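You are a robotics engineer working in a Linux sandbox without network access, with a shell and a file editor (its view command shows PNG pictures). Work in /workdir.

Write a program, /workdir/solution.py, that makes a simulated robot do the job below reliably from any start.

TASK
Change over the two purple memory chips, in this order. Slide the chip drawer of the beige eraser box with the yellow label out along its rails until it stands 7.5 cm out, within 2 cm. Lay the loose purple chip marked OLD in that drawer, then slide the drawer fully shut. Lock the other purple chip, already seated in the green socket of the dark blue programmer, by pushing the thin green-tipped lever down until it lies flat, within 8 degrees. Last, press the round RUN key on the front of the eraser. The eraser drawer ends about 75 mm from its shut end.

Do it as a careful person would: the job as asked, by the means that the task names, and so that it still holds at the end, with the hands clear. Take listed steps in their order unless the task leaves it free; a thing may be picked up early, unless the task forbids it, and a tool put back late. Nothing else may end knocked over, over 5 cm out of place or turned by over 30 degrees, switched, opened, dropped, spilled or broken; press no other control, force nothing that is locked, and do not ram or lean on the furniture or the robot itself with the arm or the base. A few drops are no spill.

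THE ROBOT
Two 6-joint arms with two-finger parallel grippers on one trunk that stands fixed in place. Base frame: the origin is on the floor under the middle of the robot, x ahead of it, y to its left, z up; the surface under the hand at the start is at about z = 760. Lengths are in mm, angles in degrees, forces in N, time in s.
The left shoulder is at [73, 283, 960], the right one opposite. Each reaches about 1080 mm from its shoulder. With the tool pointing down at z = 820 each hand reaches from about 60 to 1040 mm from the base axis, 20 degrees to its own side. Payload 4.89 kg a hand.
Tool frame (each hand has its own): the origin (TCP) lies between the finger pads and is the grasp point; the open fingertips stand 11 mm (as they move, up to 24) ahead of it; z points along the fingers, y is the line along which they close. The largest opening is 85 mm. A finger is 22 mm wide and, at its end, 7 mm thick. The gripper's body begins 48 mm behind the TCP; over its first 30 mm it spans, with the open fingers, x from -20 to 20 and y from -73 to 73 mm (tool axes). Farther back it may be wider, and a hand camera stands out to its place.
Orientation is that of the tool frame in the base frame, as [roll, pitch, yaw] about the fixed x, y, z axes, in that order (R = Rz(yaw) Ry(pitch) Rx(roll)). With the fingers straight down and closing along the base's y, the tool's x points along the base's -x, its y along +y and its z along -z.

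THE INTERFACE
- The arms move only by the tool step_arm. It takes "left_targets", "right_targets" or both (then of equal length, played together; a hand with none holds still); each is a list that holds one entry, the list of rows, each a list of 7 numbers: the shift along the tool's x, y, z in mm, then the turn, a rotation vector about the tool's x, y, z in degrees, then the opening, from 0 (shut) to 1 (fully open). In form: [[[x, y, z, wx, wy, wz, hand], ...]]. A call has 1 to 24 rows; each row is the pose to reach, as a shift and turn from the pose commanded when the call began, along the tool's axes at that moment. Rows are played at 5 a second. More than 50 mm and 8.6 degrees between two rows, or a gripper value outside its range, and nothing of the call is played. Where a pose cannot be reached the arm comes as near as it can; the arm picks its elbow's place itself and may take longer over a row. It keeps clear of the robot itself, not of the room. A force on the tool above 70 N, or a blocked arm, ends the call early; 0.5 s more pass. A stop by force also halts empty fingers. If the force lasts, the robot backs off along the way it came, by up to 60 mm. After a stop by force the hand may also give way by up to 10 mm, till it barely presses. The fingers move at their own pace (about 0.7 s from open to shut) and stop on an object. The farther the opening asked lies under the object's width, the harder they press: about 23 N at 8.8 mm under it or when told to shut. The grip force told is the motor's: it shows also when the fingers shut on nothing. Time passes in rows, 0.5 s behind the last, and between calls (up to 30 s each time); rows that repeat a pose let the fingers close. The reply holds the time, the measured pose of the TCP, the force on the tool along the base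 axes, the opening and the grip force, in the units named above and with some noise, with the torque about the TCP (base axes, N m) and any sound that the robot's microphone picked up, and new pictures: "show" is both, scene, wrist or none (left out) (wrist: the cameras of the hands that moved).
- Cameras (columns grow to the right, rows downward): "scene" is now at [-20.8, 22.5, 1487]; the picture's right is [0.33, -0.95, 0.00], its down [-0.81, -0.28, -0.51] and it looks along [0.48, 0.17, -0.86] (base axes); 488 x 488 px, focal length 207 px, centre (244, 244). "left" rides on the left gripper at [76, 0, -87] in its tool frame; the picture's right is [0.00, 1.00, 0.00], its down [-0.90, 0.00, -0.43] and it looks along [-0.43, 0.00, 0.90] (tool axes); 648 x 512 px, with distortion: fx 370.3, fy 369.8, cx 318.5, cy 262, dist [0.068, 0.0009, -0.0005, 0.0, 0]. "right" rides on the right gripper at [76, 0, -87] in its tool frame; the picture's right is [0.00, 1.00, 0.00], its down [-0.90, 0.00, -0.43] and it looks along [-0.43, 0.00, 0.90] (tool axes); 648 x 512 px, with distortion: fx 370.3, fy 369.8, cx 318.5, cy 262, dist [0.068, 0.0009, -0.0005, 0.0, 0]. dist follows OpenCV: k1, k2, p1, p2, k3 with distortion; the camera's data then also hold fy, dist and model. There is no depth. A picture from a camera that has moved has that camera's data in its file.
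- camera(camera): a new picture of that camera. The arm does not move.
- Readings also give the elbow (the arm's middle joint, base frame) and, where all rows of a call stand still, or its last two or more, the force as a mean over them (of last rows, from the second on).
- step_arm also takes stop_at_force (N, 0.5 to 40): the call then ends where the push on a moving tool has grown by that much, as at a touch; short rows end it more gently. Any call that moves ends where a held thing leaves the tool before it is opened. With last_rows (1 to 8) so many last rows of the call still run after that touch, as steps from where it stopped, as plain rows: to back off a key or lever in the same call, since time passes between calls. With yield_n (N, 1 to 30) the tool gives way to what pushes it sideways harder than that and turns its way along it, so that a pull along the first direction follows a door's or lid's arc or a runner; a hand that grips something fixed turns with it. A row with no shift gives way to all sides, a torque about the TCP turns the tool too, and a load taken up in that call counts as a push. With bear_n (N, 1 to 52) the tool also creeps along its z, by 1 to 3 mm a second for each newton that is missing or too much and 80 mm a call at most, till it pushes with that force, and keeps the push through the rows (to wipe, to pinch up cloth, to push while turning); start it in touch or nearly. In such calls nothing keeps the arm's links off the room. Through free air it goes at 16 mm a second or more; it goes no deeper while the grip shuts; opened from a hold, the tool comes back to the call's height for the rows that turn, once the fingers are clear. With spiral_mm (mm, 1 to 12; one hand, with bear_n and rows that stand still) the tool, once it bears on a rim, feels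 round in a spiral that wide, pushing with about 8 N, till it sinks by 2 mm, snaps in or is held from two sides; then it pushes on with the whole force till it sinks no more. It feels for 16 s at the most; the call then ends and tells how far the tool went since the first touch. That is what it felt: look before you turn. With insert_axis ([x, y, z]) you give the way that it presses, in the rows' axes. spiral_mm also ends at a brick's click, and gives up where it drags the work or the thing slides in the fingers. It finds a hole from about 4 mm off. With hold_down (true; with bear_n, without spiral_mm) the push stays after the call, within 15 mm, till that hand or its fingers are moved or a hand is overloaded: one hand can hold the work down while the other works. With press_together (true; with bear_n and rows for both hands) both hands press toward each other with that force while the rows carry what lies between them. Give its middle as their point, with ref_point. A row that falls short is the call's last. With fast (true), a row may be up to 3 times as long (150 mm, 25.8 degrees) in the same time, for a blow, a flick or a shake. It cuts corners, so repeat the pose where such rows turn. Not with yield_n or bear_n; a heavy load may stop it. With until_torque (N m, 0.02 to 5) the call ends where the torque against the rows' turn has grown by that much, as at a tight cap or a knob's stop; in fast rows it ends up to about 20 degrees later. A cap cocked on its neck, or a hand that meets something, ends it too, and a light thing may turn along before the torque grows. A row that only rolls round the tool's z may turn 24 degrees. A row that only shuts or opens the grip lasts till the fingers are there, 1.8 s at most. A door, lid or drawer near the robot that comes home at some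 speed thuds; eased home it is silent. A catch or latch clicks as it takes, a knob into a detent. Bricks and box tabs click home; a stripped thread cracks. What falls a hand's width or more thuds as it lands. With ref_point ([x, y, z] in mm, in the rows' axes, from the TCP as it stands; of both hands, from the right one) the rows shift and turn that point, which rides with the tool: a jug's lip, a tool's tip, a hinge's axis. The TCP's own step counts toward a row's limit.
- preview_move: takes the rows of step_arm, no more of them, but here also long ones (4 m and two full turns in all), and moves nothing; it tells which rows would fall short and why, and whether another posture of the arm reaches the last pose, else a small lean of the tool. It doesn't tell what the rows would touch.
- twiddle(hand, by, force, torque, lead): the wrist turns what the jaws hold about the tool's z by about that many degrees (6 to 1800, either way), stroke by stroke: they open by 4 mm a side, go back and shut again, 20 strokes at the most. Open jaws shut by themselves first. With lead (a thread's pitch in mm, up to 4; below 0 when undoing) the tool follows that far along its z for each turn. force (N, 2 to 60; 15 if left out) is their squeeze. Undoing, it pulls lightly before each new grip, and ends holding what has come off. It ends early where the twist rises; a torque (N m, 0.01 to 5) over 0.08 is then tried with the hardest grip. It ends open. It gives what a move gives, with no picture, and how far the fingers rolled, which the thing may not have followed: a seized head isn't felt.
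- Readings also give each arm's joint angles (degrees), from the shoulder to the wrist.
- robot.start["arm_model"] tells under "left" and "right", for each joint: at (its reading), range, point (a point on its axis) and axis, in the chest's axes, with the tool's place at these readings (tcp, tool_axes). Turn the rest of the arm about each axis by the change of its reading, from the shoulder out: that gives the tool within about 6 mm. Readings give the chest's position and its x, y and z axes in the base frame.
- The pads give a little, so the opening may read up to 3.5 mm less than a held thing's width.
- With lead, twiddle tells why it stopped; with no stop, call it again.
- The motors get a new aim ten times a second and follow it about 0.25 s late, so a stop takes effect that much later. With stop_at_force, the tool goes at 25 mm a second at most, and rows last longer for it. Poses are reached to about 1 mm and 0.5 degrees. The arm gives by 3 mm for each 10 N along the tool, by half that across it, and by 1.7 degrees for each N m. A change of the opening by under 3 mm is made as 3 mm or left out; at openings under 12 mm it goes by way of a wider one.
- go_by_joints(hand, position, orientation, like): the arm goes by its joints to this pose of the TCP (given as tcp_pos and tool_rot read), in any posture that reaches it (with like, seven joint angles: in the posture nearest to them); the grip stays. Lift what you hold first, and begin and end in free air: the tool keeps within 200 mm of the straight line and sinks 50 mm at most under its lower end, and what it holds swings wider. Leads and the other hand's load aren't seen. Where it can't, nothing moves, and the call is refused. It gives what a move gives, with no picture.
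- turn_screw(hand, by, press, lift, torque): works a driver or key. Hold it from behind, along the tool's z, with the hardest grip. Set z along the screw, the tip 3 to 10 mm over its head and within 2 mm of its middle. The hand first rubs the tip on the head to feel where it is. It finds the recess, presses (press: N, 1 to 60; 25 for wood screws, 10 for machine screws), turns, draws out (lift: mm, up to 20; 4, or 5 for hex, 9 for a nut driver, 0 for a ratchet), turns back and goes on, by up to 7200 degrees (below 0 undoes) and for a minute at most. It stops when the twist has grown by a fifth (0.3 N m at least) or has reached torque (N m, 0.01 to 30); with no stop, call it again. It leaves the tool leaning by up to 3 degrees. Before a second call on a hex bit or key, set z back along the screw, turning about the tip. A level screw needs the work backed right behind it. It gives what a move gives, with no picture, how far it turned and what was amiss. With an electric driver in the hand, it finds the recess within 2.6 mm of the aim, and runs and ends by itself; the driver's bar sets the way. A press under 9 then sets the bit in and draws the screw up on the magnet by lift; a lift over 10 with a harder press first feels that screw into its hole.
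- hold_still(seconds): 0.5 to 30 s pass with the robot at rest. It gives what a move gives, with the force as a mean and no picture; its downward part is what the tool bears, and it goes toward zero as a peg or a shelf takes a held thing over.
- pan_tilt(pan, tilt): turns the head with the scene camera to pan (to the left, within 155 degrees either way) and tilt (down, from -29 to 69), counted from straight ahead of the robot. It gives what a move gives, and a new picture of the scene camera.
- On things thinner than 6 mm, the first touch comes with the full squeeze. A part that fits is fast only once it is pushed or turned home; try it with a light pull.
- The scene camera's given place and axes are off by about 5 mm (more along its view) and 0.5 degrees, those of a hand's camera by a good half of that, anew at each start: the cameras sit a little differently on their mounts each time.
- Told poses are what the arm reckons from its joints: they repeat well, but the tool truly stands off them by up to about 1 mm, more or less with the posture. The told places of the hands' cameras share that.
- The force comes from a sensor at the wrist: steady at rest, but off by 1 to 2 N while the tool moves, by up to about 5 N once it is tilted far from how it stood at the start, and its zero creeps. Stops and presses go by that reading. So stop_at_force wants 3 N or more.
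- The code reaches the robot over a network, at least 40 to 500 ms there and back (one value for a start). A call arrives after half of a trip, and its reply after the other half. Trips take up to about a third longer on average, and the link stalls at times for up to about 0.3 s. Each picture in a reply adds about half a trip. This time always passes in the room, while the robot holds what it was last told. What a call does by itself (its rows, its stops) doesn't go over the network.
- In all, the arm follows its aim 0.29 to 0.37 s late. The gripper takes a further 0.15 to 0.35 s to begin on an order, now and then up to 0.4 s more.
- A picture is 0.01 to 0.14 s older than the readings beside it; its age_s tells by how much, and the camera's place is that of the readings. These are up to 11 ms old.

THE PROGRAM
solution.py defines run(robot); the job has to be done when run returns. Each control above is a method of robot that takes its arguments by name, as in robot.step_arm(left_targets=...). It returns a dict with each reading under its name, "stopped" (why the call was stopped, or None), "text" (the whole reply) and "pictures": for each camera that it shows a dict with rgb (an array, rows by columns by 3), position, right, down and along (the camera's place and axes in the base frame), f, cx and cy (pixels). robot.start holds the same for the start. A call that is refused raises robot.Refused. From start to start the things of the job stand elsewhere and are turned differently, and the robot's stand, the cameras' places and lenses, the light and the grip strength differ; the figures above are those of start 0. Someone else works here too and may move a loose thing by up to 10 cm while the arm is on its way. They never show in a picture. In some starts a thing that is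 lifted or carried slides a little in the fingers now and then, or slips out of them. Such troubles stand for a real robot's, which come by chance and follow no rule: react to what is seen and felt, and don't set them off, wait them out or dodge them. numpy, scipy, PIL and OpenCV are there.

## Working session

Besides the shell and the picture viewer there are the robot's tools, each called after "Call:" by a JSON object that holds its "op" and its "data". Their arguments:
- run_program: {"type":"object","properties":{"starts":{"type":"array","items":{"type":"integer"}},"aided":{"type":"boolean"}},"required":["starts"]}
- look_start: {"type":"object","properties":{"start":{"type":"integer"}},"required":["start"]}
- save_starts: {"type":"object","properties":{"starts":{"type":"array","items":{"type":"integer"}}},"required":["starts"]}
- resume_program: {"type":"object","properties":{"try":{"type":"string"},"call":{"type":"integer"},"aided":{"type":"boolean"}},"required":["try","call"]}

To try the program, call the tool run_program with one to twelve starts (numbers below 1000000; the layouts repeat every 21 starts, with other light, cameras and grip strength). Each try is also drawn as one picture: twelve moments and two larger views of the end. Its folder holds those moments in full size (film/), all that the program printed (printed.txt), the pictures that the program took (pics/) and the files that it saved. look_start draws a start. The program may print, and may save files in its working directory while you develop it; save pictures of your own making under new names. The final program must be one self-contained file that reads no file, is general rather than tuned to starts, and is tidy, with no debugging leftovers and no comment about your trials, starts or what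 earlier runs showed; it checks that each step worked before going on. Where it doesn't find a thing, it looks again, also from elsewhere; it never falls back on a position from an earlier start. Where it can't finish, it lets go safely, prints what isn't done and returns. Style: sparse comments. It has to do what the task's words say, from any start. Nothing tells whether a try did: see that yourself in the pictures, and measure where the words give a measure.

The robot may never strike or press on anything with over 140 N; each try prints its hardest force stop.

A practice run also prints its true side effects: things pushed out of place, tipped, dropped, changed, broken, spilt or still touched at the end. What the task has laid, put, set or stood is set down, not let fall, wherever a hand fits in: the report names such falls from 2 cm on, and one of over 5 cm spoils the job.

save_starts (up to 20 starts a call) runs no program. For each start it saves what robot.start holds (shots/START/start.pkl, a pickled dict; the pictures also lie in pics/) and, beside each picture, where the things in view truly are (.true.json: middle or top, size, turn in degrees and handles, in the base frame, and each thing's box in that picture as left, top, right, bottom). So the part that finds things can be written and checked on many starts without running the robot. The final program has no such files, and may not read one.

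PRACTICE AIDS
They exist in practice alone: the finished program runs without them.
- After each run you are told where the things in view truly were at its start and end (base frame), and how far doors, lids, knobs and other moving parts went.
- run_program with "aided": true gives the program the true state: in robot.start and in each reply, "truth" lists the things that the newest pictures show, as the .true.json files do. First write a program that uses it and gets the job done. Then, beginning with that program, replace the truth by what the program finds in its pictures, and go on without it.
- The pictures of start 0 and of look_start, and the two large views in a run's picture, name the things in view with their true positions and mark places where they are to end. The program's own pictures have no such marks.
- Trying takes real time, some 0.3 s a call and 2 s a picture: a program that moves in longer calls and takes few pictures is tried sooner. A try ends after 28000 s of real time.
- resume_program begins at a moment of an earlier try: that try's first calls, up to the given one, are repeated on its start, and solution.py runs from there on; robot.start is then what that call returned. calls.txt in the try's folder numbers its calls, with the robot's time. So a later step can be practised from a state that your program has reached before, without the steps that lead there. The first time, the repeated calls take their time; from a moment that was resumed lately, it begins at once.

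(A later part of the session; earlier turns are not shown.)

```bash
cd /workdir && ls && cat sol_v011.py
```

```text
base.py
bundle.pkl
bundle.py
dev.py
dr.py
dr2.py
dr3.py
dr4.py
dr5.py
dr6.py
dr7.py
drcases.pkl
droptail.py
drrows.pkl
ev.py
evc.py
last.py
m1.py
m2.py
m3.py
marg.py
mounts.pkl
ov.py
pics
pv.py
runs
sheet.py
shots
sol_keytest.py
sol_keytest2.py
sol_keytest3.py
sol_keytest4.py
sol_new.py
sol_sliptest.py
sol_v008.py
sol_v009.py
sol_v010.py
sol_v011.py
solution.py
start0
summ.py
v
vision.py
"""Change over the memory chips with the right arm and its hand camera. Lengths in mm, angles in degrees."""
import itertools

import cv2
import numpy as np
from scipy.ndimage import gaussian_filter1d, map_coordinates
from scipy.optimize import least_squares
from scipy.spatial.transform import Rotation

UP = np.array([0.0, 0.0, 1.0])
BENCH = 760.0
LIGHT, WARM, GREEN, PURPLE = range(4)

# Eraser frame: on the bench under the middle of its front, x into the box. Drawer parts are given shut.
LABEL_MIDDLE = (73.2, -0.5, 86.0)
LABEL_SIZE = (79.2, 30.8)
RUN_KEY = (-5.0, -42.0, 64.0)
PILOT_LAMP = (-1.4, -18.2, 65.7)
HANDLE = (-29.0, 0.0, 24.0)
HANDLE_WIDTH = 58.0
TRAY_MIDDLE = (39.0, 0.0, 10.5)
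TRAY_REACH = (40, 52)
DRAWER_GOAL = 75.0
DRAWER_AJAR = 20.0
DRAWER_SHUT = 2.0

# Programmer frame: on the bench under its middle, x from the lever toward the far end of the socket.
SOCKET_MIDDLE = (0.0, 22.0, 34.0)
SOCKET_SIZE = (56.0, 27.0)
LEVER_PIVOT = (-22.0, 38.0, 34.0)
LEVER_LENGTH = 27.0
LEVER_FLAT = 88.0
KNOB_RADIUS = 4.0
PROGRAMMER_STANDS = [((-20, 10, 105), 0, 15), ((-35, 0, 110), 20, 15), ((-45, 20, 125), 0, 20)]  # TCP, yaw, tilt

CHIP_LENGTH, CHIP_WIDTH, CHIP_HEIGHT = 36.0, 16.0, 7.0

# Stands of the hand in the eraser frame: (TCP, yaw, tilt).
HUB = ((-250, -80, 170), 0, 15)
ERASER_STANDS = [((-66, -10, 150), 0, 27), ((-90, -25, 140), 8, 27), ((-110, -10, 165), 0, 30)]
SURVEY_STANDS = [((-440, -110, 248), 0, 17), ((-330, -50, 200), 15, 15), ((-330, -210, 220), 0, 15),
                 ((-480, -150, 248), 0, 0), ((-410, -280, 248), 0, 10), ((-250, -60, 170), 0, 20)]
WORK_AREA, WORK_REACH = (-310, -160, 0), (280, 290)
MID_BENCH, LANE_MOUTH = (-300, -80, 0), (-220, -5, 0)  # the way round the programmer to the drawer

FULL_OPENING = 85.0
FINGER_HALF_WIDTH = 11.0
CHIP_TILT = 20.0  # the lean keeps the wrist within reach and away from the eraser
FRONT_TILT = 30.0
CARRY_HEIGHT = 45.0


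class Setback(Exception):
    """A step did not go as planned."""


# ---------------------------------------------------------------- geometry

def heading(yaw):
    return np.array([np.cos(np.radians(yaw)), np.sin(np.radians(yaw)), 0.0])


def bearing(vector):
    return np.degrees(np.arctan2(vector[1], vector[0]))


def wrap(angle, about=0.0, period=360.0):
    return about + (angle - about + period / 2) % period - period / 2


def patch(xs, ys, z):
    """Points 1 mm apart that fill a level oblong."""
    x, y = np.meshgrid(np.arange(xs[0], xs[1] + 0.5), np.arange(ys[0], ys[1] + 0.5), indexing="ij")
    return np.c_[x.ravel(), y.ravel(), np.full(x.size, z)]


class Frame:
    """Where a thing stands, and which way it faces."""

    def __init__(self, x, y, z, yaw):
        self.origin = np.array([x, y, z], float)
        self.yaw = float(yaw)
        self.axes = np.array([heading(yaw), heading(yaw + 90), UP])

    @classmethod
    def placing(cls, local, point, yaw):
        return cls(*(point - cls(0, 0, 0, yaw).at(local)), yaw)

    def at(self, local):
        return self.origin + np.asarray(local, float) @ self.axes

    def local(self, point):
        return (np.asarray(point, float) - self.origin) @ self.axes.T

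    def shifted(self, local):
        return Frame(*self.at(local), self.yaw)

    def stand(self, local, yaw, tilt):
        return self.at(local), self.yaw + yaw, tilt


# ---------------------------------------------------------------- seeing

class View:
    """A picture and its camera; `mount` is how far the camera sits off its told place, in its own axes."""

    def __init__(self, picture, mount):
        self.axes = np.array([picture[k] for k in ("right", "down", "along")], float)
        self.eye = picture["position"] + mount @ self.axes
        self.focal = np.array([picture["f"], picture.get("fy", picture["f"])])
        self.centre = np.array([picture["cx"], picture["cy"]])
        self.dist = np.array(picture.get("dist", np.zeros(5)), float)
        rgb = cv2.GaussianBlur(picture["rgb"].astype(np.float32), (0, 0), 0.9)
        r, g, b = self.r, self.g, self.b = cv2.split(rgb + 2)
        purple = np.where(r > g, 100 * np.log(r * b / g ** 2), 0).clip(-55, 40)  # wood under -25, grey near 0
        self.channels = np.array([g, r - b, g - r, purple])

    def project(self, points):
        seen = (np.asarray(points, float) - self.eye) @ self.axes.T
        x, y = np.moveaxis(seen[..., :2] / np.maximum(seen[..., 2:], 1.0), -1, 0).clip(-1.5, 1.5)
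        k1, k2, p1, p2, k3 = self.dist
        r2 = x * x + y * y
        radial = 1 + r2 * (k1 + r2 * (k2 + r2 * k3))
        bent = [x * radial + 2 * p1 * x * y + p2 * (r2 + 2 * x * x),
                y * radial + 2 * p2 * x * y + p1 * (r2 + 2 * y * y)]
        return np.stack(bent, -1) * self.focal + self.centre

    def on_level(self, pixels, z):
        flat = ((np.asarray(pixels, float) - self.centre) / self.focal).reshape(-1, 1, 2)
        flat = cv2.undistortPoints(flat, np.eye(3), self.dist).reshape(-1, 2)
        rays = np.c_[flat, np.ones(len(flat))] @ self.axes
        return self.eye + rays * ((z - self.eye[2]) / np.minimum(rays[:, 2:], -1e-3))

    def sample(self, image, points):
        """The image's values where these points show; 0 outside the picture."""
        return map_coordinates(image.astype(np.float32), self.project(points).T[::-1], order=1)

    def greener_than(self, level):
        return ((self.g > level * self.r) & (self.g > 30)).astype(np.uint8)

    def oblongs(self, masks, z, size):
        """Patches that look like an oblong of this size at height z, best first: (middle, bearing)."""
        found = []
        for pixels in itertools.chain(*map(outlines, masks)):
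            points = self.on_level(pixels, z)[:, :2].astype(np.float32)
            middle, (length, width), angle = cv2.minAreaRect(points)
            if length < width:
                length, width, angle = width, length, angle + 90
            if width > 1:
                misfit = np.abs(np.log(np.array([length, width]) / size)).max()
                fill = cv2.contourArea(cv2.convexHull(points)) / (length * width)
                if misfit < 0.45 and fill > 0.7:
                    found.append((misfit - fill, np.array([*middle, z]), angle))
        return [entry[1:] for entry in sorted(found, key=lambda entry: entry[0])]


def outlines(mask):
    """Outlines of the mask's patches that lie wholly inside the picture."""
    contours, tree = cv2.findContours(mask.astype(np.uint8), cv2.RETR_CCOMP, cv2.CHAIN_APPROX_NONE)
    for i, contour in enumerate(contours):
        pixels = contour[:, 0]
        whole = pixels.min() > 0 and (pixels.max(0) < np.array(mask.shape[::-1]) - 1).all()
        if whole and tree[0, i, 3] < 0 and len(pixels) > 16:
            yield pixels


def edge(corners, inside, channel, sign, spacing=2.0):
    """Samples along a line of corners, across which the channel rises (sign 1) or falls (-1) toward `inside`."""
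    rows = []
    corners = np.array(corners, float)
    for a, b in zip(corners, corners[1:]):
        length = np.linalg.norm(b - a)
        count = max(1, round(length / spacing))
        for k in range(count):
            point = a + (b - a) * (k + 0.5) / count
            rows.append([*point, *(point + (b - a) / length), *inside, channel, sign])
    return np.array(rows)


def oblong(middle, a, b, channel, sign):
    return edge(middle + np.array([(1, 1), (1, -1), (-1, -1), (-1, 1), (1, 1)]) @ [a, b], middle, channel, sign)


def disc(middle, a, b, channel, sign):
    turns = np.linspace(0, 2 * np.pi, 17)
    return edge(middle + np.c_[np.cos(turns), np.sin(turns)] @ [a, b], middle, channel, sign)


PAD_EDGES = np.vstack([
    part for s in (1, -1) for part in (
        edge([(11, s * 44.0, -24), (11, s * 44.0, 7)], (11, s * 47, -8), LIGHT, 1),
        edge([(11, s * 49.1, -24), (11, s * 49.1, -2)], (11, s * 47, -8), LIGHT, 1),
        edge([(11, s * 44.7, -25.9), (11, s * 48.8, -25.9)], (11, s * 47, -8), LIGHT, 1, spacing=0.4),
        edge([(11, s * 44.0, 8.0), (11, s * 49.0, 8.0)], (11, s * 47, -8), WARM, -1, spacing=0.5),
        edge([(9, s * 41.1, 8.0), (-9, s * 41.1, 8.0)], (0, s * 41.1, -8), WARM, -1))])

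ERASER_EDGES = np.vstack([
    oblong(LABEL_MIDDLE, (0, LABEL_SIZE[0] / 2, 0), (LABEL_SIZE[1] / 2, 0, 0), WARM, 1),
    oblong((-1.0, 24.7, 65.6), (0, 30.8, 0), (0, 0, 10.9), LIGHT, -1),  # display
    disc(PILOT_LAMP, (0, 4.0, 0), (0, 0, 4.0), LIGHT, -1),
    edge([(0.7, -46, 36.9), (0.7, 46, 36.9)], (0, 0, 60), LIGHT, 1)])  # top of the drawer's slot

DRAWER_EDGES = np.vstack([  # against the bench they are told by tint, which shadows leave as it is
    part for s in (1, -1) for part in (
        edge([(-2.8, s * 33, 3.7), (-2.8, s * 56, 3.7)], (-3, 0, 22), PURPLE, 1),  # front plate
        edge([(-3.1, s * 58.2, 7), (-3.1, s * 58.2, 37)], (-3, 0, 22), LIGHT, -1),
        edge([(-31.2, 0, 22.0), (-31.2, s * 17, 22.0)], (-10, 0, 24), PURPLE, 1))])  # handle

PROGRAMMER_EDGES = np.vstack([
    disc((-22.0, -28.3, 30.6), (8.2, 0, 0), (0, 8.2, 0), LIGHT, 1),  # keys
    disc((9.9, -28.3, 30.6), (8.2, 0, 0), (0, 8.2, 0), LIGHT, 1),
    edge([(-26, 34.7, 37.4), (27.8, 34.7, 37.4), (27.8, 8.5, 37.4), (-26, 8.5, 37.4)], SOCKET_MIDDLE, GREEN, 1),
    edge([(-25.3, 10, 27.3), (-25.3, 34, 27.3)], SOCKET_MIDDLE, GREEN, 1),
    edge([(41.0, -42, 27), (41.0, 5, 27)], (0, 0, 27), WARM, -1),  # case
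    edge([(-43.1, -42, 0), (-43.1, 30, 0)], (0, 0, 27), WARM, -1)])

CHIP_EDGES = oblong((0, 0, 4.5), (CHIP_LENGTH / 2 + 1, 0, 0), (0, CHIP_WIDTH / 2, 0), PURPLE, 1)


def edge_contrast(view, edges, place, offsets):
    """Per sample: its pixel, its inward normal, and the expected contrast at these offsets along that normal."""
    pixels = place(edges[:, :3])
    normals = (place(edges[:, 3:6]) - pixels)[:, ::-1] * (1, -1)
    normals /= np.linalg.norm(normals, axis=1, keepdims=True) + 1e-9
    normals *= np.sign(np.sum(normals * (place(edges[:, 6:9]) - pixels), 1, keepdims=True))
    line = pixels[:, None] + offsets[:, None] * normals[:, None]
    channel = np.broadcast_to(edges[:, 9:10], line.shape[:2])
    profile = map_coordinates(view.channels, [channel, line[..., 1], line[..., 0]], order=1, mode="nearest")
    rise = gaussian_filter1d(profile, 2.5, axis=1, order=1, mode="nearest") / (offsets[1] - offsets[0])
    return pixels, normals, rise * edges[:, 10:]


def best_guess(view, edges, place, guesses):
    def agreement(numbers):
        rise = edge_contrast(view, edges, lambda points: place(numbers, points), np.arange(-4, 4.1, 0.5))[2]
        return np.clip(rise[:, 6:11].max(1), 0, 4).sum()

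    return max(map(np.array, guesses), key=agreement)


def fit_edges(view, edges, place, guess, spread, reaches):
    """Adjust the numbers that `place(numbers, points)` takes till the model's edges lie on the picture's.

    Gives the numbers and the share of the edges that were found there.
    """
    numbers = guess = np.array(guess, float)
    for reach in reaches:
        offsets = np.arange(-reach, reach + 0.1, 0.25)
        pixels, normals, rise = edge_contrast(view, edges, lambda points: place(numbers, points), offsets)
        best = (rise * (1 - 0.4 * np.abs(offsets) / reach) if reach > 3 else rise).argmax(1)
        strong = (rise[np.arange(len(best)), best] > 1.0) & (np.abs(offsets[best]) < reach)
        targets = pixels + normals * offsets[best, None]

        def misses(trial):
            gaps = np.sum((place(trial, edges[:, :3]) - targets) * normals, 1)
            return np.r_[gaps[strong], 0.5 * (trial - guess) / spread]

        numbers = least_squares(misses, numbers, loss="cauchy", f_scale=max(0.6, reach / 5)).x
    return numbers, np.sum(np.abs(misses(numbers)[:strong.sum()]) < 1.2) / len(edges)


def fit_thing(view, edges, guesses, least_share, height_spread=3.0):
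    """The frame that fits a thing's edges best from these guesses, or None."""
    def place(numbers, points):
        return view.project(Frame(*numbers).at(points))

    fits = [fit_edges(view, edges, place, [*guess.origin, guess.yaw], [10, 10, height_spread, 10], (10, 6, 3, 2))
            for guess in guesses]
    numbers, share = max(fits, key=lambda fit: fit[1], default=(None, 0.0))
    return Frame(*numbers) if share >= least_share else None


def find_mount(picture, tcp, axes):
    """How far the hand camera sits off its told place, from the pale sides of the open pads; or None."""
    view = View(picture, np.zeros(3))

    def place(mount, points):
        return view.project(tcp + points @ axes.T - mount @ view.axes)

    shifts = itertools.product(range(-9, 10), range(-9, 10), range(-12, 13, 2))
    mount, share = fit_edges(view, PAD_EDGES, place, best_guess(view, PAD_EDGES, place, shifts), 3.0, (5, 3, 2))
    return mount if share > 0.65 else None


def find_eraser(view):
    yellow = [(view.b < level * view.g) & (view.g > 60) for level in (0.3, 0.45, 0.6)]
    guesses = [Frame.placing(LABEL_MIDDLE, middle, wrap(angle + 90, bearing(middle - view.eye), 180))
               for middle, angle in view.oblongs(yellow, BENCH + LABEL_MIDDLE[2], LABEL_SIZE)[:5]]
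    return fit_thing(view, ERASER_EDGES, guesses, 0.75)


def find_drawer(view, eraser):
    """How far the drawer stands out, or None."""
    def place(out, points):
        return view.project(eraser.at(points - [out[0], 0, 0]))

    guess = best_guess(view, DRAWER_EDGES, place, np.arange(-2.0, 95)[:, None])
    (out,), share = fit_edges(view, DRAWER_EDGES, place, guess, 5.0, (3, 2))
    return out if share > 0.5 else None


def is_running(view, eraser):
    """Whether the pilot lamp is lighter than the panel above and below it."""
    lamp, *panel = view.sample(view.b, eraser.at(PILOT_LAMP + np.outer([0, 9, -9], UP)))
    return lamp > np.mean(panel)


def find_programmer(view):
    green = [cv2.morphologyEx(view.greener_than(level), cv2.MORPH_CLOSE, np.ones((3, 3))) for level in (1.3, 1.6)]
    sockets = view.oblongs(green, BENCH + SOCKET_MIDDLE[2], SOCKET_SIZE)
    guesses = [Frame.placing(SOCKET_MIDDLE, middle, wrap(angle + turn))
               for middle, angle in sockets[:3] for turn in (0, 180)]
    return fit_thing(view, PROGRAMMER_EDGES, guesses, 0.75)


def knob_at(programmer, angle):
    """The middle of the lever's knob, with the lever this far from upright."""
    turn = np.radians(angle)
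    return programmer.at(LEVER_PIVOT + LEVER_LENGTH * np.array([-np.sin(turn), 0, np.cos(turn)]))


def find_lever(view, programmer):
    """The lever's angle from upright, or None."""
    angles = np.arange(-5, 100, 0.5)
    arc = view.project([knob_at(programmer, angle) for angle in angles])
< truncated lines 370-471 >
...get("right")
        if picture and self.width > FULL_OPENING - 1 and len(self.mounts) < 5:
            mount = find_mount(picture, self.tcp, self.axes)
            if mount is not None:
                self.mounts.append(mount)

    def move(self, tcp, yaw=None, tilt=None, opening=None, stride=35.0, rest=0, touch=None, show="none"):
        """Go straight there, `stride` mm a row. With `touch` (N), tells whether a touch ended the move."""
        start = np.r_[self.tcp, self.yaw, self.tilt]
        goal = np.r_[tcp, self.yaw if yaw is None else yaw, self.tilt if tilt is None else tilt]
        if opening is not None:
            self.opening = float(np.clip(opening, 0, FULL_OPENING))
        count = max(1, np.linalg.norm((goal - start)[:3]) / stride, np.abs(goal - start)[3:].sum() / 6)
        path = [*np.linspace(start, goal, int(np.ceil(count)) + 1)[1:], *[goal] * rest]
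        options = {"stop_at_force": touch} if touch else {}
        self.heard = ""
        while path:
            part, path = path[:24], path[24:]
            self.take(self.robot.step_arm(right_targets=[[self.row(stand) for stand in part]],
                                          show="none" if path else show, **options))
            self.heard += str(self.reading.get("heard", ""))
            if self.reading["stopped"]:
                if touch and "as much as was asked" in self.reading["stopped"]:
                    return True
                raise Setback(self.reading["stopped"])
        if np.linalg.norm(self.tcp - goal[:3]) > 8 or abs(self.yaw - goal[3]) > 5:
            raise Setback("the hand fell short of its place")
        return False

    def row(self, stand):
        turn = Rotation.from_matrix(self.axes.T @ tool_axes(*stand[3:])).as_rotvec(degrees=True)
        return np.r_[(stand[:3] - self.tcp) @ self.axes, turn, self.opening / FULL_OPENING].tolist()

    def shift(self, offset, **options):
        return self.move(self.tcp + offset, **options)

    def grip(self, opening):
        self.move(self.tcp, opening=opening, rest=5)

    def look(self, stand, opening=FULL_OPENING, **options):
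        if self.move(*stand, opening=opening, rest=3, show="wrist", **options):
            raise Setback("the hand touched something on its way")
        self.calibrate()
        return View(self.reading["pictures"]["right"], np.median(self.mounts or [np.zeros(3)], 0))


# ---------------------------------------------------------------- the job

class Job:
    def __init__(self, robot):
        self.arm = Arm(robot)
        self.eraser = None
        self.drawer_out = None
        self.chip_span = None  # while the chip is in the fingers
        self.attempts = []  # (place, yaw) of grasps that gave no hold

    def persist(self, step, tries):
        for _ in range(tries):
            try:
                return step()
            except Setback as setback:
                print(f"setback: {setback}")
                self.withdraw()
        raise Setback("no tries left")

    def withdraw(self):
        """Let go of whatever is held, setting the chip down first, and take the hand clear."""
        arm = self.arm
        if self.chip_span:
            arm.grip(0)
            if self.holds_chip():
                arm.shift((BENCH - arm.tcp[2]) * UP, stride=2, touch=3)
            self.chip_span = None
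        if arm.tcp[2] < BENCH + 110:
            arm.grip(arm.width + 14)
            arm.shift(-40 * arm.axes[:, 2], stride=15)
            arm.shift(max(0, BENCH + 120 - arm.tcp[2]) * UP)
        if self.eraser:
            arm.move(*self.eraser.stand(*HUB), opening=FULL_OPENING)

    # -- the eraser

    def locate_eraser(self):
        here = np.r_[self.arm.tcp[:2], BENCH + 300]
        for place, yaw in itertools.product([here, here - (90, 0, 40), here - (140, -70, 60)], (40, 15, 65, -15)):
            self.eraser = find_eraser(self.arm.look((place, yaw, 35)))
            if self.eraser:
                self.arm.move(*self.eraser.stand(*HUB))
                return
        raise Setback("the eraser is not in sight")

    def inspect_eraser(self, stands=ERASER_STANDS):
        """Measure the eraser and its drawer from close by; gives the view."""
        for stand in [*stands, HUB, *stands]:
            view = self.arm.look(self.eraser.stand(*stand))
            eraser = find_eraser(view)
            if eraser:
                moved = np.linalg.norm(eraser.origin - self.eraser.origin)
                self.eraser, self.drawer_out = eraser, find_drawer(view, eraser)
                if stand is not HUB and moved < 25 and self.drawer_out is not None:
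                    return view
        raise Setback("the eraser's drawer is not in sight")

    def slide_drawer(self, goal):
        """Take the handle by its sides and lead it along the rails, easing it over the last bit."""
        arm, eraser = self.arm, self.eraser

        def at(out, back=0.0, up=0.0):
            return eraser.at(np.add(HANDLE, (3 - out - back, 0, 8 + up)))

        arm.move(at(self.drawer_out, 16, 38), eraser.yaw, FRONT_TILT, opening=HANDLE_WIDTH + 18, rest=2)
        if arm.move(at(self.drawer_out), stride=5, rest=1, touch=6):
            raise Setback("the fingers met something at the handle")
        arm.grip(HANDLE_WIDTH - 13)
        if abs(arm.width - HANDLE_WIDTH) > 5:
            raise Setback("the handle is not between the fingers")
        for out, stride in ((goal + np.clip(self.drawer_out - goal, -8, 8), 5), (goal, 1)):
            if arm.move(at(out), stride=stride, rest=2, touch=20):
                raise Setback("the drawer sticks")
        arm.grip(HANDLE_WIDTH + 18)
        arm.move(at(goal, 16, 38), stride=15)
        self.inspect_eraser()

    def drawer_at(self, goal):
        return abs(self.drawer_out - goal) < 5

    def open_drawer(self, goal=DRAWER_GOAL):
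        self.inspect_eraser()
        if not self.drawer_at(goal):
            self.slide_drawer(goal)
        if not self.drawer_at(goal):
            raise Setback(f"the drawer stands {self.drawer_out:.0f} mm out")

    def shut_drawer(self):
        self.inspect_eraser()
        self.slide_drawer(-1.5)
        if self.drawer_out > DRAWER_SHUT:
            raise Setback(f"the drawer still stands {self.drawer_out:.0f} mm out")

    def press_run(self):
        """The key toggles and a push may count twice, so it is the pilot lamp that tells."""
        arm = self.arm
        self.inspect_eraser()
        if self.drawer_out > DRAWER_SHUT:
            self.shut_drawer()

        def on_key(depth, up=0.0):
            return tip_stand(self.eraser.at(np.add(RUN_KEY, (depth, 0, up))), self.eraser.yaw, FRONT_TILT, corner=-1)

        arm.move(*on_key(-35, 25), opening=0, rest=4)
        if arm.move(*on_key(-6), stride=5, rest=2, touch=6):
            raise Setback("the fingers met something before the RUN key")
        for depth in (3.5, 5.5, 7.5):
            if arm.move(*on_key(depth), stride=1, rest=1, touch=8) or "click" in arm.heard:
                break
        arm.move(*on_key(-35), stride=10)
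        if not is_running(self.inspect_eraser(), self.eraser):
            raise Setback("the eraser's pilot lamp is still dark")

    # -- the loose chip

    def attempts_near(self, chip):
        return [yaw for place, yaw in self.attempts if np.linalg.norm(place - chip.origin) < 15]

    def survey(self):
        """Search the bench for the loose chip, for a faint one on the second round: (its frame or None, the view)."""
        self.arm.move(*self.eraser.stand(*HUB))
        area = Frame(*self.eraser.at(WORK_AREA)[:2], BENCH, self.eraser.yaw)
        for contrast, stand in itertools.product((42, 27), SURVEY_STANDS):
            view = self.arm.look(self.eraser.stand(*stand))
            chip = find_chip(view, area, WORK_REACH, contrast)
            if chip and len(self.attempts_near(chip)) < 3:
                return chip, view
        self.attempts.clear()
        return None, view

    def close_in(self, chip, yaw, span):
        """Come down over the chip, looking on the way, as it may be moved meanwhile: (its frame, the hand's yaw)."""
        arm = self.arm
        arm.move(*chip_stand(self.eraser.at(MID_BENCH), yaw, 110, span), opening=span + 30)
        arm.move(*chip_stand(chip.origin, yaw, 95, span))
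        for height, room in ((65, 30), (22, 16), (22, 16), (22, 16)):
            view = arm.look(chip_stand(chip.origin, yaw, height, span), span + room, stride=5, touch=6)
            aim, chip = chip, find_chip(view, chip, (45, 45), 25)
            miss = np.linalg.norm(chip.origin - aim.origin) if chip else np.inf
            if miss > 15:
                break
            turn = wrap(chip.yaw - yaw + (90 if span > CHIP_WIDTH else 0), period=180)
            yaw += turn
            if height < 30 and miss < 4 and abs(turn) < 6:
                return chip, yaw
        raise Setback("the chip is not where it was seen")

    def pick_chip(self, chip, view):
        arm = self.arm
        if not chip:
            raise Setback("the loose chip is not in sight")
        yaw, span = plan_grasp(view, chip, self.eraser.yaw, self.attempts_near(chip))
        self.attempts.append((chip.origin, yaw))
        chip, yaw = self.close_in(chip, yaw, span)
        opening = span + 14
        if arm.move(*chip_stand(chip.origin, yaw, 4, opening), opening=opening, stride=3, rest=1, touch=4):
            raise Setback("the fingers came down on something")
        arm.shift(-10 * UP, stride=1, touch=3)
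        arm.shift((1 + finger_reach(span) - finger_reach(opening)) * UP)  # the tips advance as they shut
        arm.grip(0)
        if not 4 < arm.width < span + 5:
            raise Setback("the chip is not between the fingers")
        self.chip_span = span
        self.attempts.clear()

    def holds_chip(self):
        return self.arm.width > 4

    def check_hold(self):
        if not self.holds_chip():
            raise Setback("the chip has left the fingers")

    def tray(self):
        return self.eraser.shifted(np.subtract(TRAY_MIDDLE, (self.drawer_out, 0, 0)))

    def carry_chip(self, floor):
        """Bring the chip round the programmer and lower it till it stands on the floor at this point."""
        arm, eraser, span = self.arm, self.eraser, self.chip_span
        way = [(eraser.at(LANE_MOUTH), eraser.yaw), (floor, eraser.yaw)]
        if eraser.local(arm.tcp)[1] < LANE_MOUTH[1] - 35:
            way.insert(0, (eraser.at(MID_BENCH), arm.yaw))
        arm.shift(CARRY_HEIGHT * UP, stride=15)
        for point, yaw in way:
            self.check_hold()
            arm.move(*chip_stand(point, yaw, CARRY_HEIGHT, span), stride=20)
        self.check_hold()
        if not (arm.move(*chip_stand(floor, eraser.yaw, 9, span), stride=4, rest=1, touch=4)
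                or arm.shift(-15 * UP, stride=1, touch=3)):
            raise Setback("no floor was felt under the chip")
        if arm.tcp[2] > chip_stand(floor, eraser.yaw, 15, span)[0][2]:
            raise Setback("the chip met something above the floor")
        arm.grip(span + 14)
        self.chip_span = None
        arm.shift(60 * UP, stride=15)

    def lies_at_handle(self, chip):
        x, y, _ = self.eraser.local(chip.origin)
        return x > HANDLE[0] - DRAWER_GOAL - 26 and abs(y) < 75

    def uncover_chip(self):
        """Push the drawer back off a chip that may lie under its handle, and take the chip out of its way."""
        self.open_drawer(DRAWER_AJAR)
        chip, view = self.survey()
        if not chip or self.lies_at_handle(chip):
            self.pick_chip(chip, view)
            self.carry_chip(self.eraser.at(MID_BENCH))

    def lay_chip(self):
        chip, view = self.survey()
        if not chip or self.lies_at_handle(chip):
            self.uncover_chip()
        if not self.drawer_at(DRAWER_GOAL):
            self.withdraw()
            self.open_drawer()
            chip, view = self.survey()
        self.pick_chip(chip, view)
        try:
            self.carry_chip(self.tray().origin)
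        except Setback as setback:
            print(f"setback: {setback}")
            self.withdraw()
        for stands in (ERASER_STANDS, ERASER_STANDS[1:]):
            if find_chip(self.inspect_eraser(stands), self.tray(), TRAY_REACH, 13):
                return
        raise Setback("the chip is not in the drawer")

    # -- the programmer

    def locate_programmer(self):
        for stand in [HUB, *SURVEY_STANDS]:
            programmer = find_programmer(self.arm.look(self.eraser.stand(*stand)))
            if programmer:
                return programmer
        raise Setback("the programmer is not in sight")

    def inspect_programmer(self, programmer):
        """Measure the programmer and its lever from close by: (its frame, the lever's angle)."""
        for local, turn, tilt in PROGRAMMER_STANDS:
            view = self.arm.look((programmer.at(local), wrap(programmer.yaw, self.eraser.yaw, 180) + turn, tilt))
            seen = find_programmer(view)
            if seen:
                programmer, angle = seen, find_lever(view, seen)
                if angle is not None:
                    return programmer, angle
        raise Setback("the lever is not in sight")

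    def lock_lever(self):
        """Push the knob down along its arc with the shut fingertips."""
        arm = self.arm
        programmer, angle = self.inspect_programmer(self.locate_programmer())
        yaw = wrap(programmer.yaw, self.eraser.yaw, 180)

        def on_knob(lever, gap):
            return tip_stand(knob_at(programmer, lever) - 2 * programmer.axes[0] + (KNOB_RADIUS + gap) * UP, yaw, 0)

        arm.move(*on_knob(angle, 35), opening=0, rest=4)
        if arm.move(*on_knob(angle, 5), stride=5, rest=1, touch=6):
            raise Setback("the fingers met something over the lever")
        for lever, gap, stride in ((max(angle, 70), 0, 2), (LEVER_FLAT, -3.5, 1)):
            if arm.move(*on_knob(lever, gap), stride=stride, rest=2, touch=3.5):
                break
        arm.shift(40 * UP, stride=15)
        _, angle = self.inspect_programmer(programmer)
        if angle < LEVER_FLAT - 3:
            raise Setback(f"the lever stands {LEVER_FLAT - angle:.0f} degrees short of flat")


def run(robot):
    job = Job(robot)
    steps = [("find the eraser", job.locate_eraser, 1),
             ("slide the drawer out", job.open_drawer, 4),
             ("lay the OLD chip in the drawer", job.lay_chip, 9),
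             ("shut the drawer", job.shut_drawer, 4),
             ("lock the socket lever", job.lock_lever, 4),
             ("press RUN", job.press_run, 8)]
    try:
        while steps:
            job.persist(*steps[0][1:])
            steps.pop(0)
        print("all steps done")
    except (Setback, robot.Refused) as trouble:
        print(f"{trouble}; not done: {', '.join(name for name, _, _ in steps)}")
    try:
        job.withdraw()
    except (Setback, robot.Refused) as trouble:
        print(f"the hand may not be clear: {trouble}")
```

```bash
cd /workdir && cat droptail.py && diff sol_v010.py sol_v011.py | head -300
```

```text
DROPS = {(500, -148): (-150, -5, 0), (606, -271): (-125, -5, 0), (552, -156): (-112, -5, 0), (561, -189): (-100, 0, 0),
         (541, 62): (-92, 0, 90), (590, -193): (-84, -10, 0), (626, -66): (-170, -30, 0), (493, -188): (-205, -40, 40),
         (564, -19): (-105, -35, 30), (501, 130): (-70, 0, 0)}


def run(robot):
    job = Job(robot); arm = job.arm
    t = robot.start["truth"]
    things = t if isinstance(t, list) else sum([v["things"] if isinstance(v, dict) else v for v in t.values()], [])
    c = [x for x in things if x["name"] == "used memory chip"][0]["middle"]
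    x, y, yaw = DROPS[min(DROPS, key=lambda k: np.hypot(k[0] - c[0], k[1] - c[1]))]
    job.locate_eraser(); job.open_drawer()
    job.persist(lambda: job.pick_chip(*job.survey()), 4)
    arm.shift(45 * UP)
    for p, a in ((MID_BENCH, arm.yaw), (LANE_MOUTH, yaw), ((x, y, 8), yaw)):
        arm.move(*chip_stand(job.eraser.at(p), a, 45, job.chip_span))
    arm.grip(job.chip_span + 14); job.chip_span = None
    job.withdraw()
    view = job.inspect_eraser()
    print("drop", x, y, yaw, [job.eraser.local(x["middle"]).round() for x in arm.reading["truth"] if x["name"] == "used memory chip"], arm.reading["time_s"])
    if find_chip(view, job.tray(), TRAY_REACH, 13):
        print("in tray"); return
    try:
        job.persist(job.lay_chip, 4); print("laid", arm.reading["time_s"])
    except Setback as s:
        print("FAILED", s)
23a24
> DRAWER_AJAR = 20.0
549c550,553
<     def open_drawer(self):
---
>     def drawer_at(self, goal):
>         return abs(self.drawer_out - goal) < 5
> 
>     def open_drawer(self, goal=DRAWER_GOAL):
551,553c555,557
<         if abs(self.drawer_out - DRAWER_GOAL) > 5:
<             self.slide_drawer(DRAWER_GOAL)
<         if abs(self.drawer_out - DRAWER_GOAL) > 5:
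---
>         if not self.drawer_at(goal):
>             self.slide_drawer(goal)
>         if not self.drawer_at(goal):
588c592
<         """Search the bench for the loose chip, for a faint one on the second round: (its frame, the view)."""
---
>         """Search the bench for the loose chip, for a faint one on the second round: (its frame or None, the view)."""
597c601
<         raise Setback("the loose chip is not in sight")
---
>         return None, view
616c620
<     def pick_chip(self):
---
>     def pick_chip(self, chip, view):
618c622,623
<         chip, view = self.survey()
---
>         if not chip:
>             raise Setback("the loose chip is not in sight")
643,645c648,650
<     def carry_chip(self):
<         """Bring the chip round the programmer and lower it till it stands on the drawer's floor."""
<         arm, eraser, span, floor = self.arm, self.eraser, self.chip_span, self.tray().origin
---
>     def carry_chip(self, floor):
>         """Bring the chip round the programmer and lower it till it stands on the floor at this point."""
>         arm, eraser, span = self.arm, self.eraser, self.chip_span
652c657
<             arm.move(*chip_stand(point, yaw, CARRY_HEIGHT, span), stride=25)
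---
>             arm.move(*chip_stand(point, yaw, CARRY_HEIGHT, span), stride=20)
656c661
<             raise Setback("the drawer's floor was not felt")
---
>             raise Setback("no floor was felt under the chip")
658c663
<             raise Setback("the chip met something above the drawer's floor")
---
>             raise Setback("the chip met something above the floor")
662a668,679
>     def lies_at_handle(self, chip):
>         x, y, _ = self.eraser.local(chip.origin)
>         return x > HANDLE[0] - DRAWER_GOAL - 26 and abs(y) < 75
> 
>     def uncover_chip(self):
>         """Push the drawer back off a chip that may lie under its handle, and take the chip out of its way."""
>         self.open_drawer(DRAWER_AJAR)
>         chip, view = self.survey()
>         if not chip or self.lies_at_handle(chip):
>             self.pick_chip(chip, view)
>             self.carry_chip(self.eraser.at(MID_BENCH))
> 
664c681,688
<         self.pick_chip()
---
>         chip, view = self.survey()
>         if not chip or self.lies_at_handle(chip):
>             self.uncover_chip()
>         if not self.drawer_at(DRAWER_GOAL):
>             self.withdraw()
>             self.open_drawer()
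>             chip, view = self.survey()
>         self.pick_chip(chip, view)
666c690
<             self.carry_chip()
---
>             self.carry_chip(self.tray().origin)
673d696
<         self.open_drawer()
```

```bash
cd /workdir && sed -n 362,475p sol_v011.py; cmp <(cat sol_v011.py droptail.py) solution.py && echo harness
```

```text
    guess = Frame(*spots[spot, :2], surface.origin[2], surface.yaw + angle)
    return fit_thing(view, CHIP_EDGES, [guess], 0.4, height_spread=0.01)


def plan_grasp(view, chip, ahead, failed):
    """The hand's yaw and the chip's span between the fingers, such that fingers and hand stay over bare wood."""
    rows, columns = np.indices(view.g.shape)
    behind_fingers = ((np.abs(columns - view.centre[0]) > 0.3 * view.focal[0])
                      & (rows - view.centre[1] > 0.1 * view.focal[1]))
    clutter = (view.channels[PURPLE] > -15) & ~behind_fingers

    def cost(grasp):
        yaw, span = grasp
        hand = Frame(*chip.origin, yaw)
        finger = patch((-10, 16), (span / 2 + 5, span / 2 + 17), 3)
        under_fingers = max(view.sample(clutter, hand.at(finger * (1, side, 1))).mean() for side in (1, -1))
        under_hand = view.sample(clutter, hand.at(patch((-90, -20), (-70, 70), 0))).mean()
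        repeats = sum(abs(wrap(yaw - other)) < 20 for other in failed)
        return (6 * under_fingers + 3 * under_hand + 0.6 * (span > CHIP_WIDTH) + ((yaw - ahead - 50) / 130) ** 2
                + 0.5 * repeats)

    grasps = [(wrap(chip.yaw + 90 * k, ahead + 40), CHIP_LENGTH if k % 2 else CHIP_WIDTH) for k in range(4)]
    return min((grasp for grasp in grasps if -60 < grasp[0] - ahead < 145), key=cost)


# ---------------------------------------------------------------- moving

def tool_axes(yaw, tilt):
    """Fingers down, closing across the heading, their tips leaning ahead by the tilt."""
    return Rotation.from_euler("ZY", [yaw, -tilt], degrees=True).as_matrix() @ np.diag([-1.0, 1.0, -1.0])


def finger_reach(opening):
    """How far the fingertips stand ahead of the TCP."""
    return np.interp(opening, [0, 16, 30, 44, 58, 85], [24.0, 24.2, 23.5, 21.8, 19.0, 11.0])


def tip_stand(point, yaw, tilt, corner=0.0, opening=0.0):
    """The stand that puts the fingertips at a point: their middle, or their near (1) or far (-1) corner."""
    return point - tool_axes(yaw, tilt) @ [corner * FINGER_HALF_WIDTH, 0, finger_reach(opening)], yaw, tilt


def chip_stand(point, yaw, height, opening):
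    """The stand with the fingers astride a chip's place and their lowest corner this high over it."""
    return tip_stand(point - 4 * heading(yaw) + height * UP, yaw, CHIP_TILT, corner=1, opening=opening)


class Arm:
    def __init__(self, robot):
        self.robot = robot
        self.opening = FULL_OPENING
        self.mounts = []
        self.heard = ""
        self.take(robot.start)
        self.calibrate()

    def take(self, reading):
        self.reading = reading
        self.tcp = np.array(reading["right_tcp_pos"], float)
        self.axes = Rotation.from_euler("xyz", reading["right_tool_rot"], degrees=True).as_matrix()
        self.yaw = wrap(bearing(self.axes[:, 1]) - 90, 40)
        self.tilt = np.degrees(np.arcsin(self.axes[:, 2] @ heading(self.yaw)))
        self.width = reading["right_width"]

    def calibrate(self):
        picture = self.reading["pictures"].get("right")
        if picture and self.width > FULL_OPENING - 1 and len(self.mounts) < 5:
            mount = find_mount(picture, self.tcp, self.axes)
            if mount is not None:
                self.mounts.append(mount)

    def move(self, tcp, yaw=None, tilt=None, opening=None, stride=35.0, rest=0, touch=None, show="none"):
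        """Go straight there, `stride` mm a row. With `touch` (N), tells whether a touch ended the move."""
        start = np.r_[self.tcp, self.yaw, self.tilt]
        goal = np.r_[tcp, self.yaw if yaw is None else yaw, self.tilt if tilt is None else tilt]
        if opening is not None:
            self.opening = float(np.clip(opening, 0, FULL_OPENING))
        count = max(1, np.linalg.norm((goal - start)[:3]) / stride, np.abs(goal - start)[3:].sum() / 6)
        path = [*np.linspace(start, goal, int(np.ceil(count)) + 1)[1:], *[goal] * rest]
        options = {"stop_at_force": touch} if touch else {}
        self.heard = ""
        while path:
            part, path = path[:24], path[24:]
            self.take(self.robot.step_arm(right_targets=[[self.row(stand) for stand in part]],
                                          show="none" if path else show, **options))
            self.heard += str(self.reading.get("heard", ""))
            if self.reading["stopped"]:
                if touch and "as much as was asked" in self.reading["stopped"]:
                    return True
                raise Setback(self.reading["stopped"])
        if np.linalg.norm(self.tcp - goal[:3]) > 8 or abs(self.yaw - goal[3]) > 5:
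            raise Setback("the hand fell short of its place")
        return False

    def row(self, stand):
        turn = Rotation.from_matrix(self.axes.T @ tool_axes(*stand[3:])).as_rotvec(degrees=True)
        return np.r_[(stand[:3] - self.tcp) @ self.axes, turn, self.opening / FULL_OPENING].tolist()

    def shift(self, offset, **options):
        return self.move(self.tcp + offset, **options)

    def grip(self, opening):
        self.move(self.tcp, opening=opening, rest=5)

    def look(self, stand, opening=FULL_OPENING, **options):
        if self.move(*stand, opening=opening, rest=3, show="wrist", **options):
            raise Setback("the hand touched something on its way")
        self.calibrate()
        return View(self.reading["pictures"]["right"], np.median(self.mounts or [np.zeros(3)], 0))


# ---------------------------------------------------------------- the job

class Job:
harness
```

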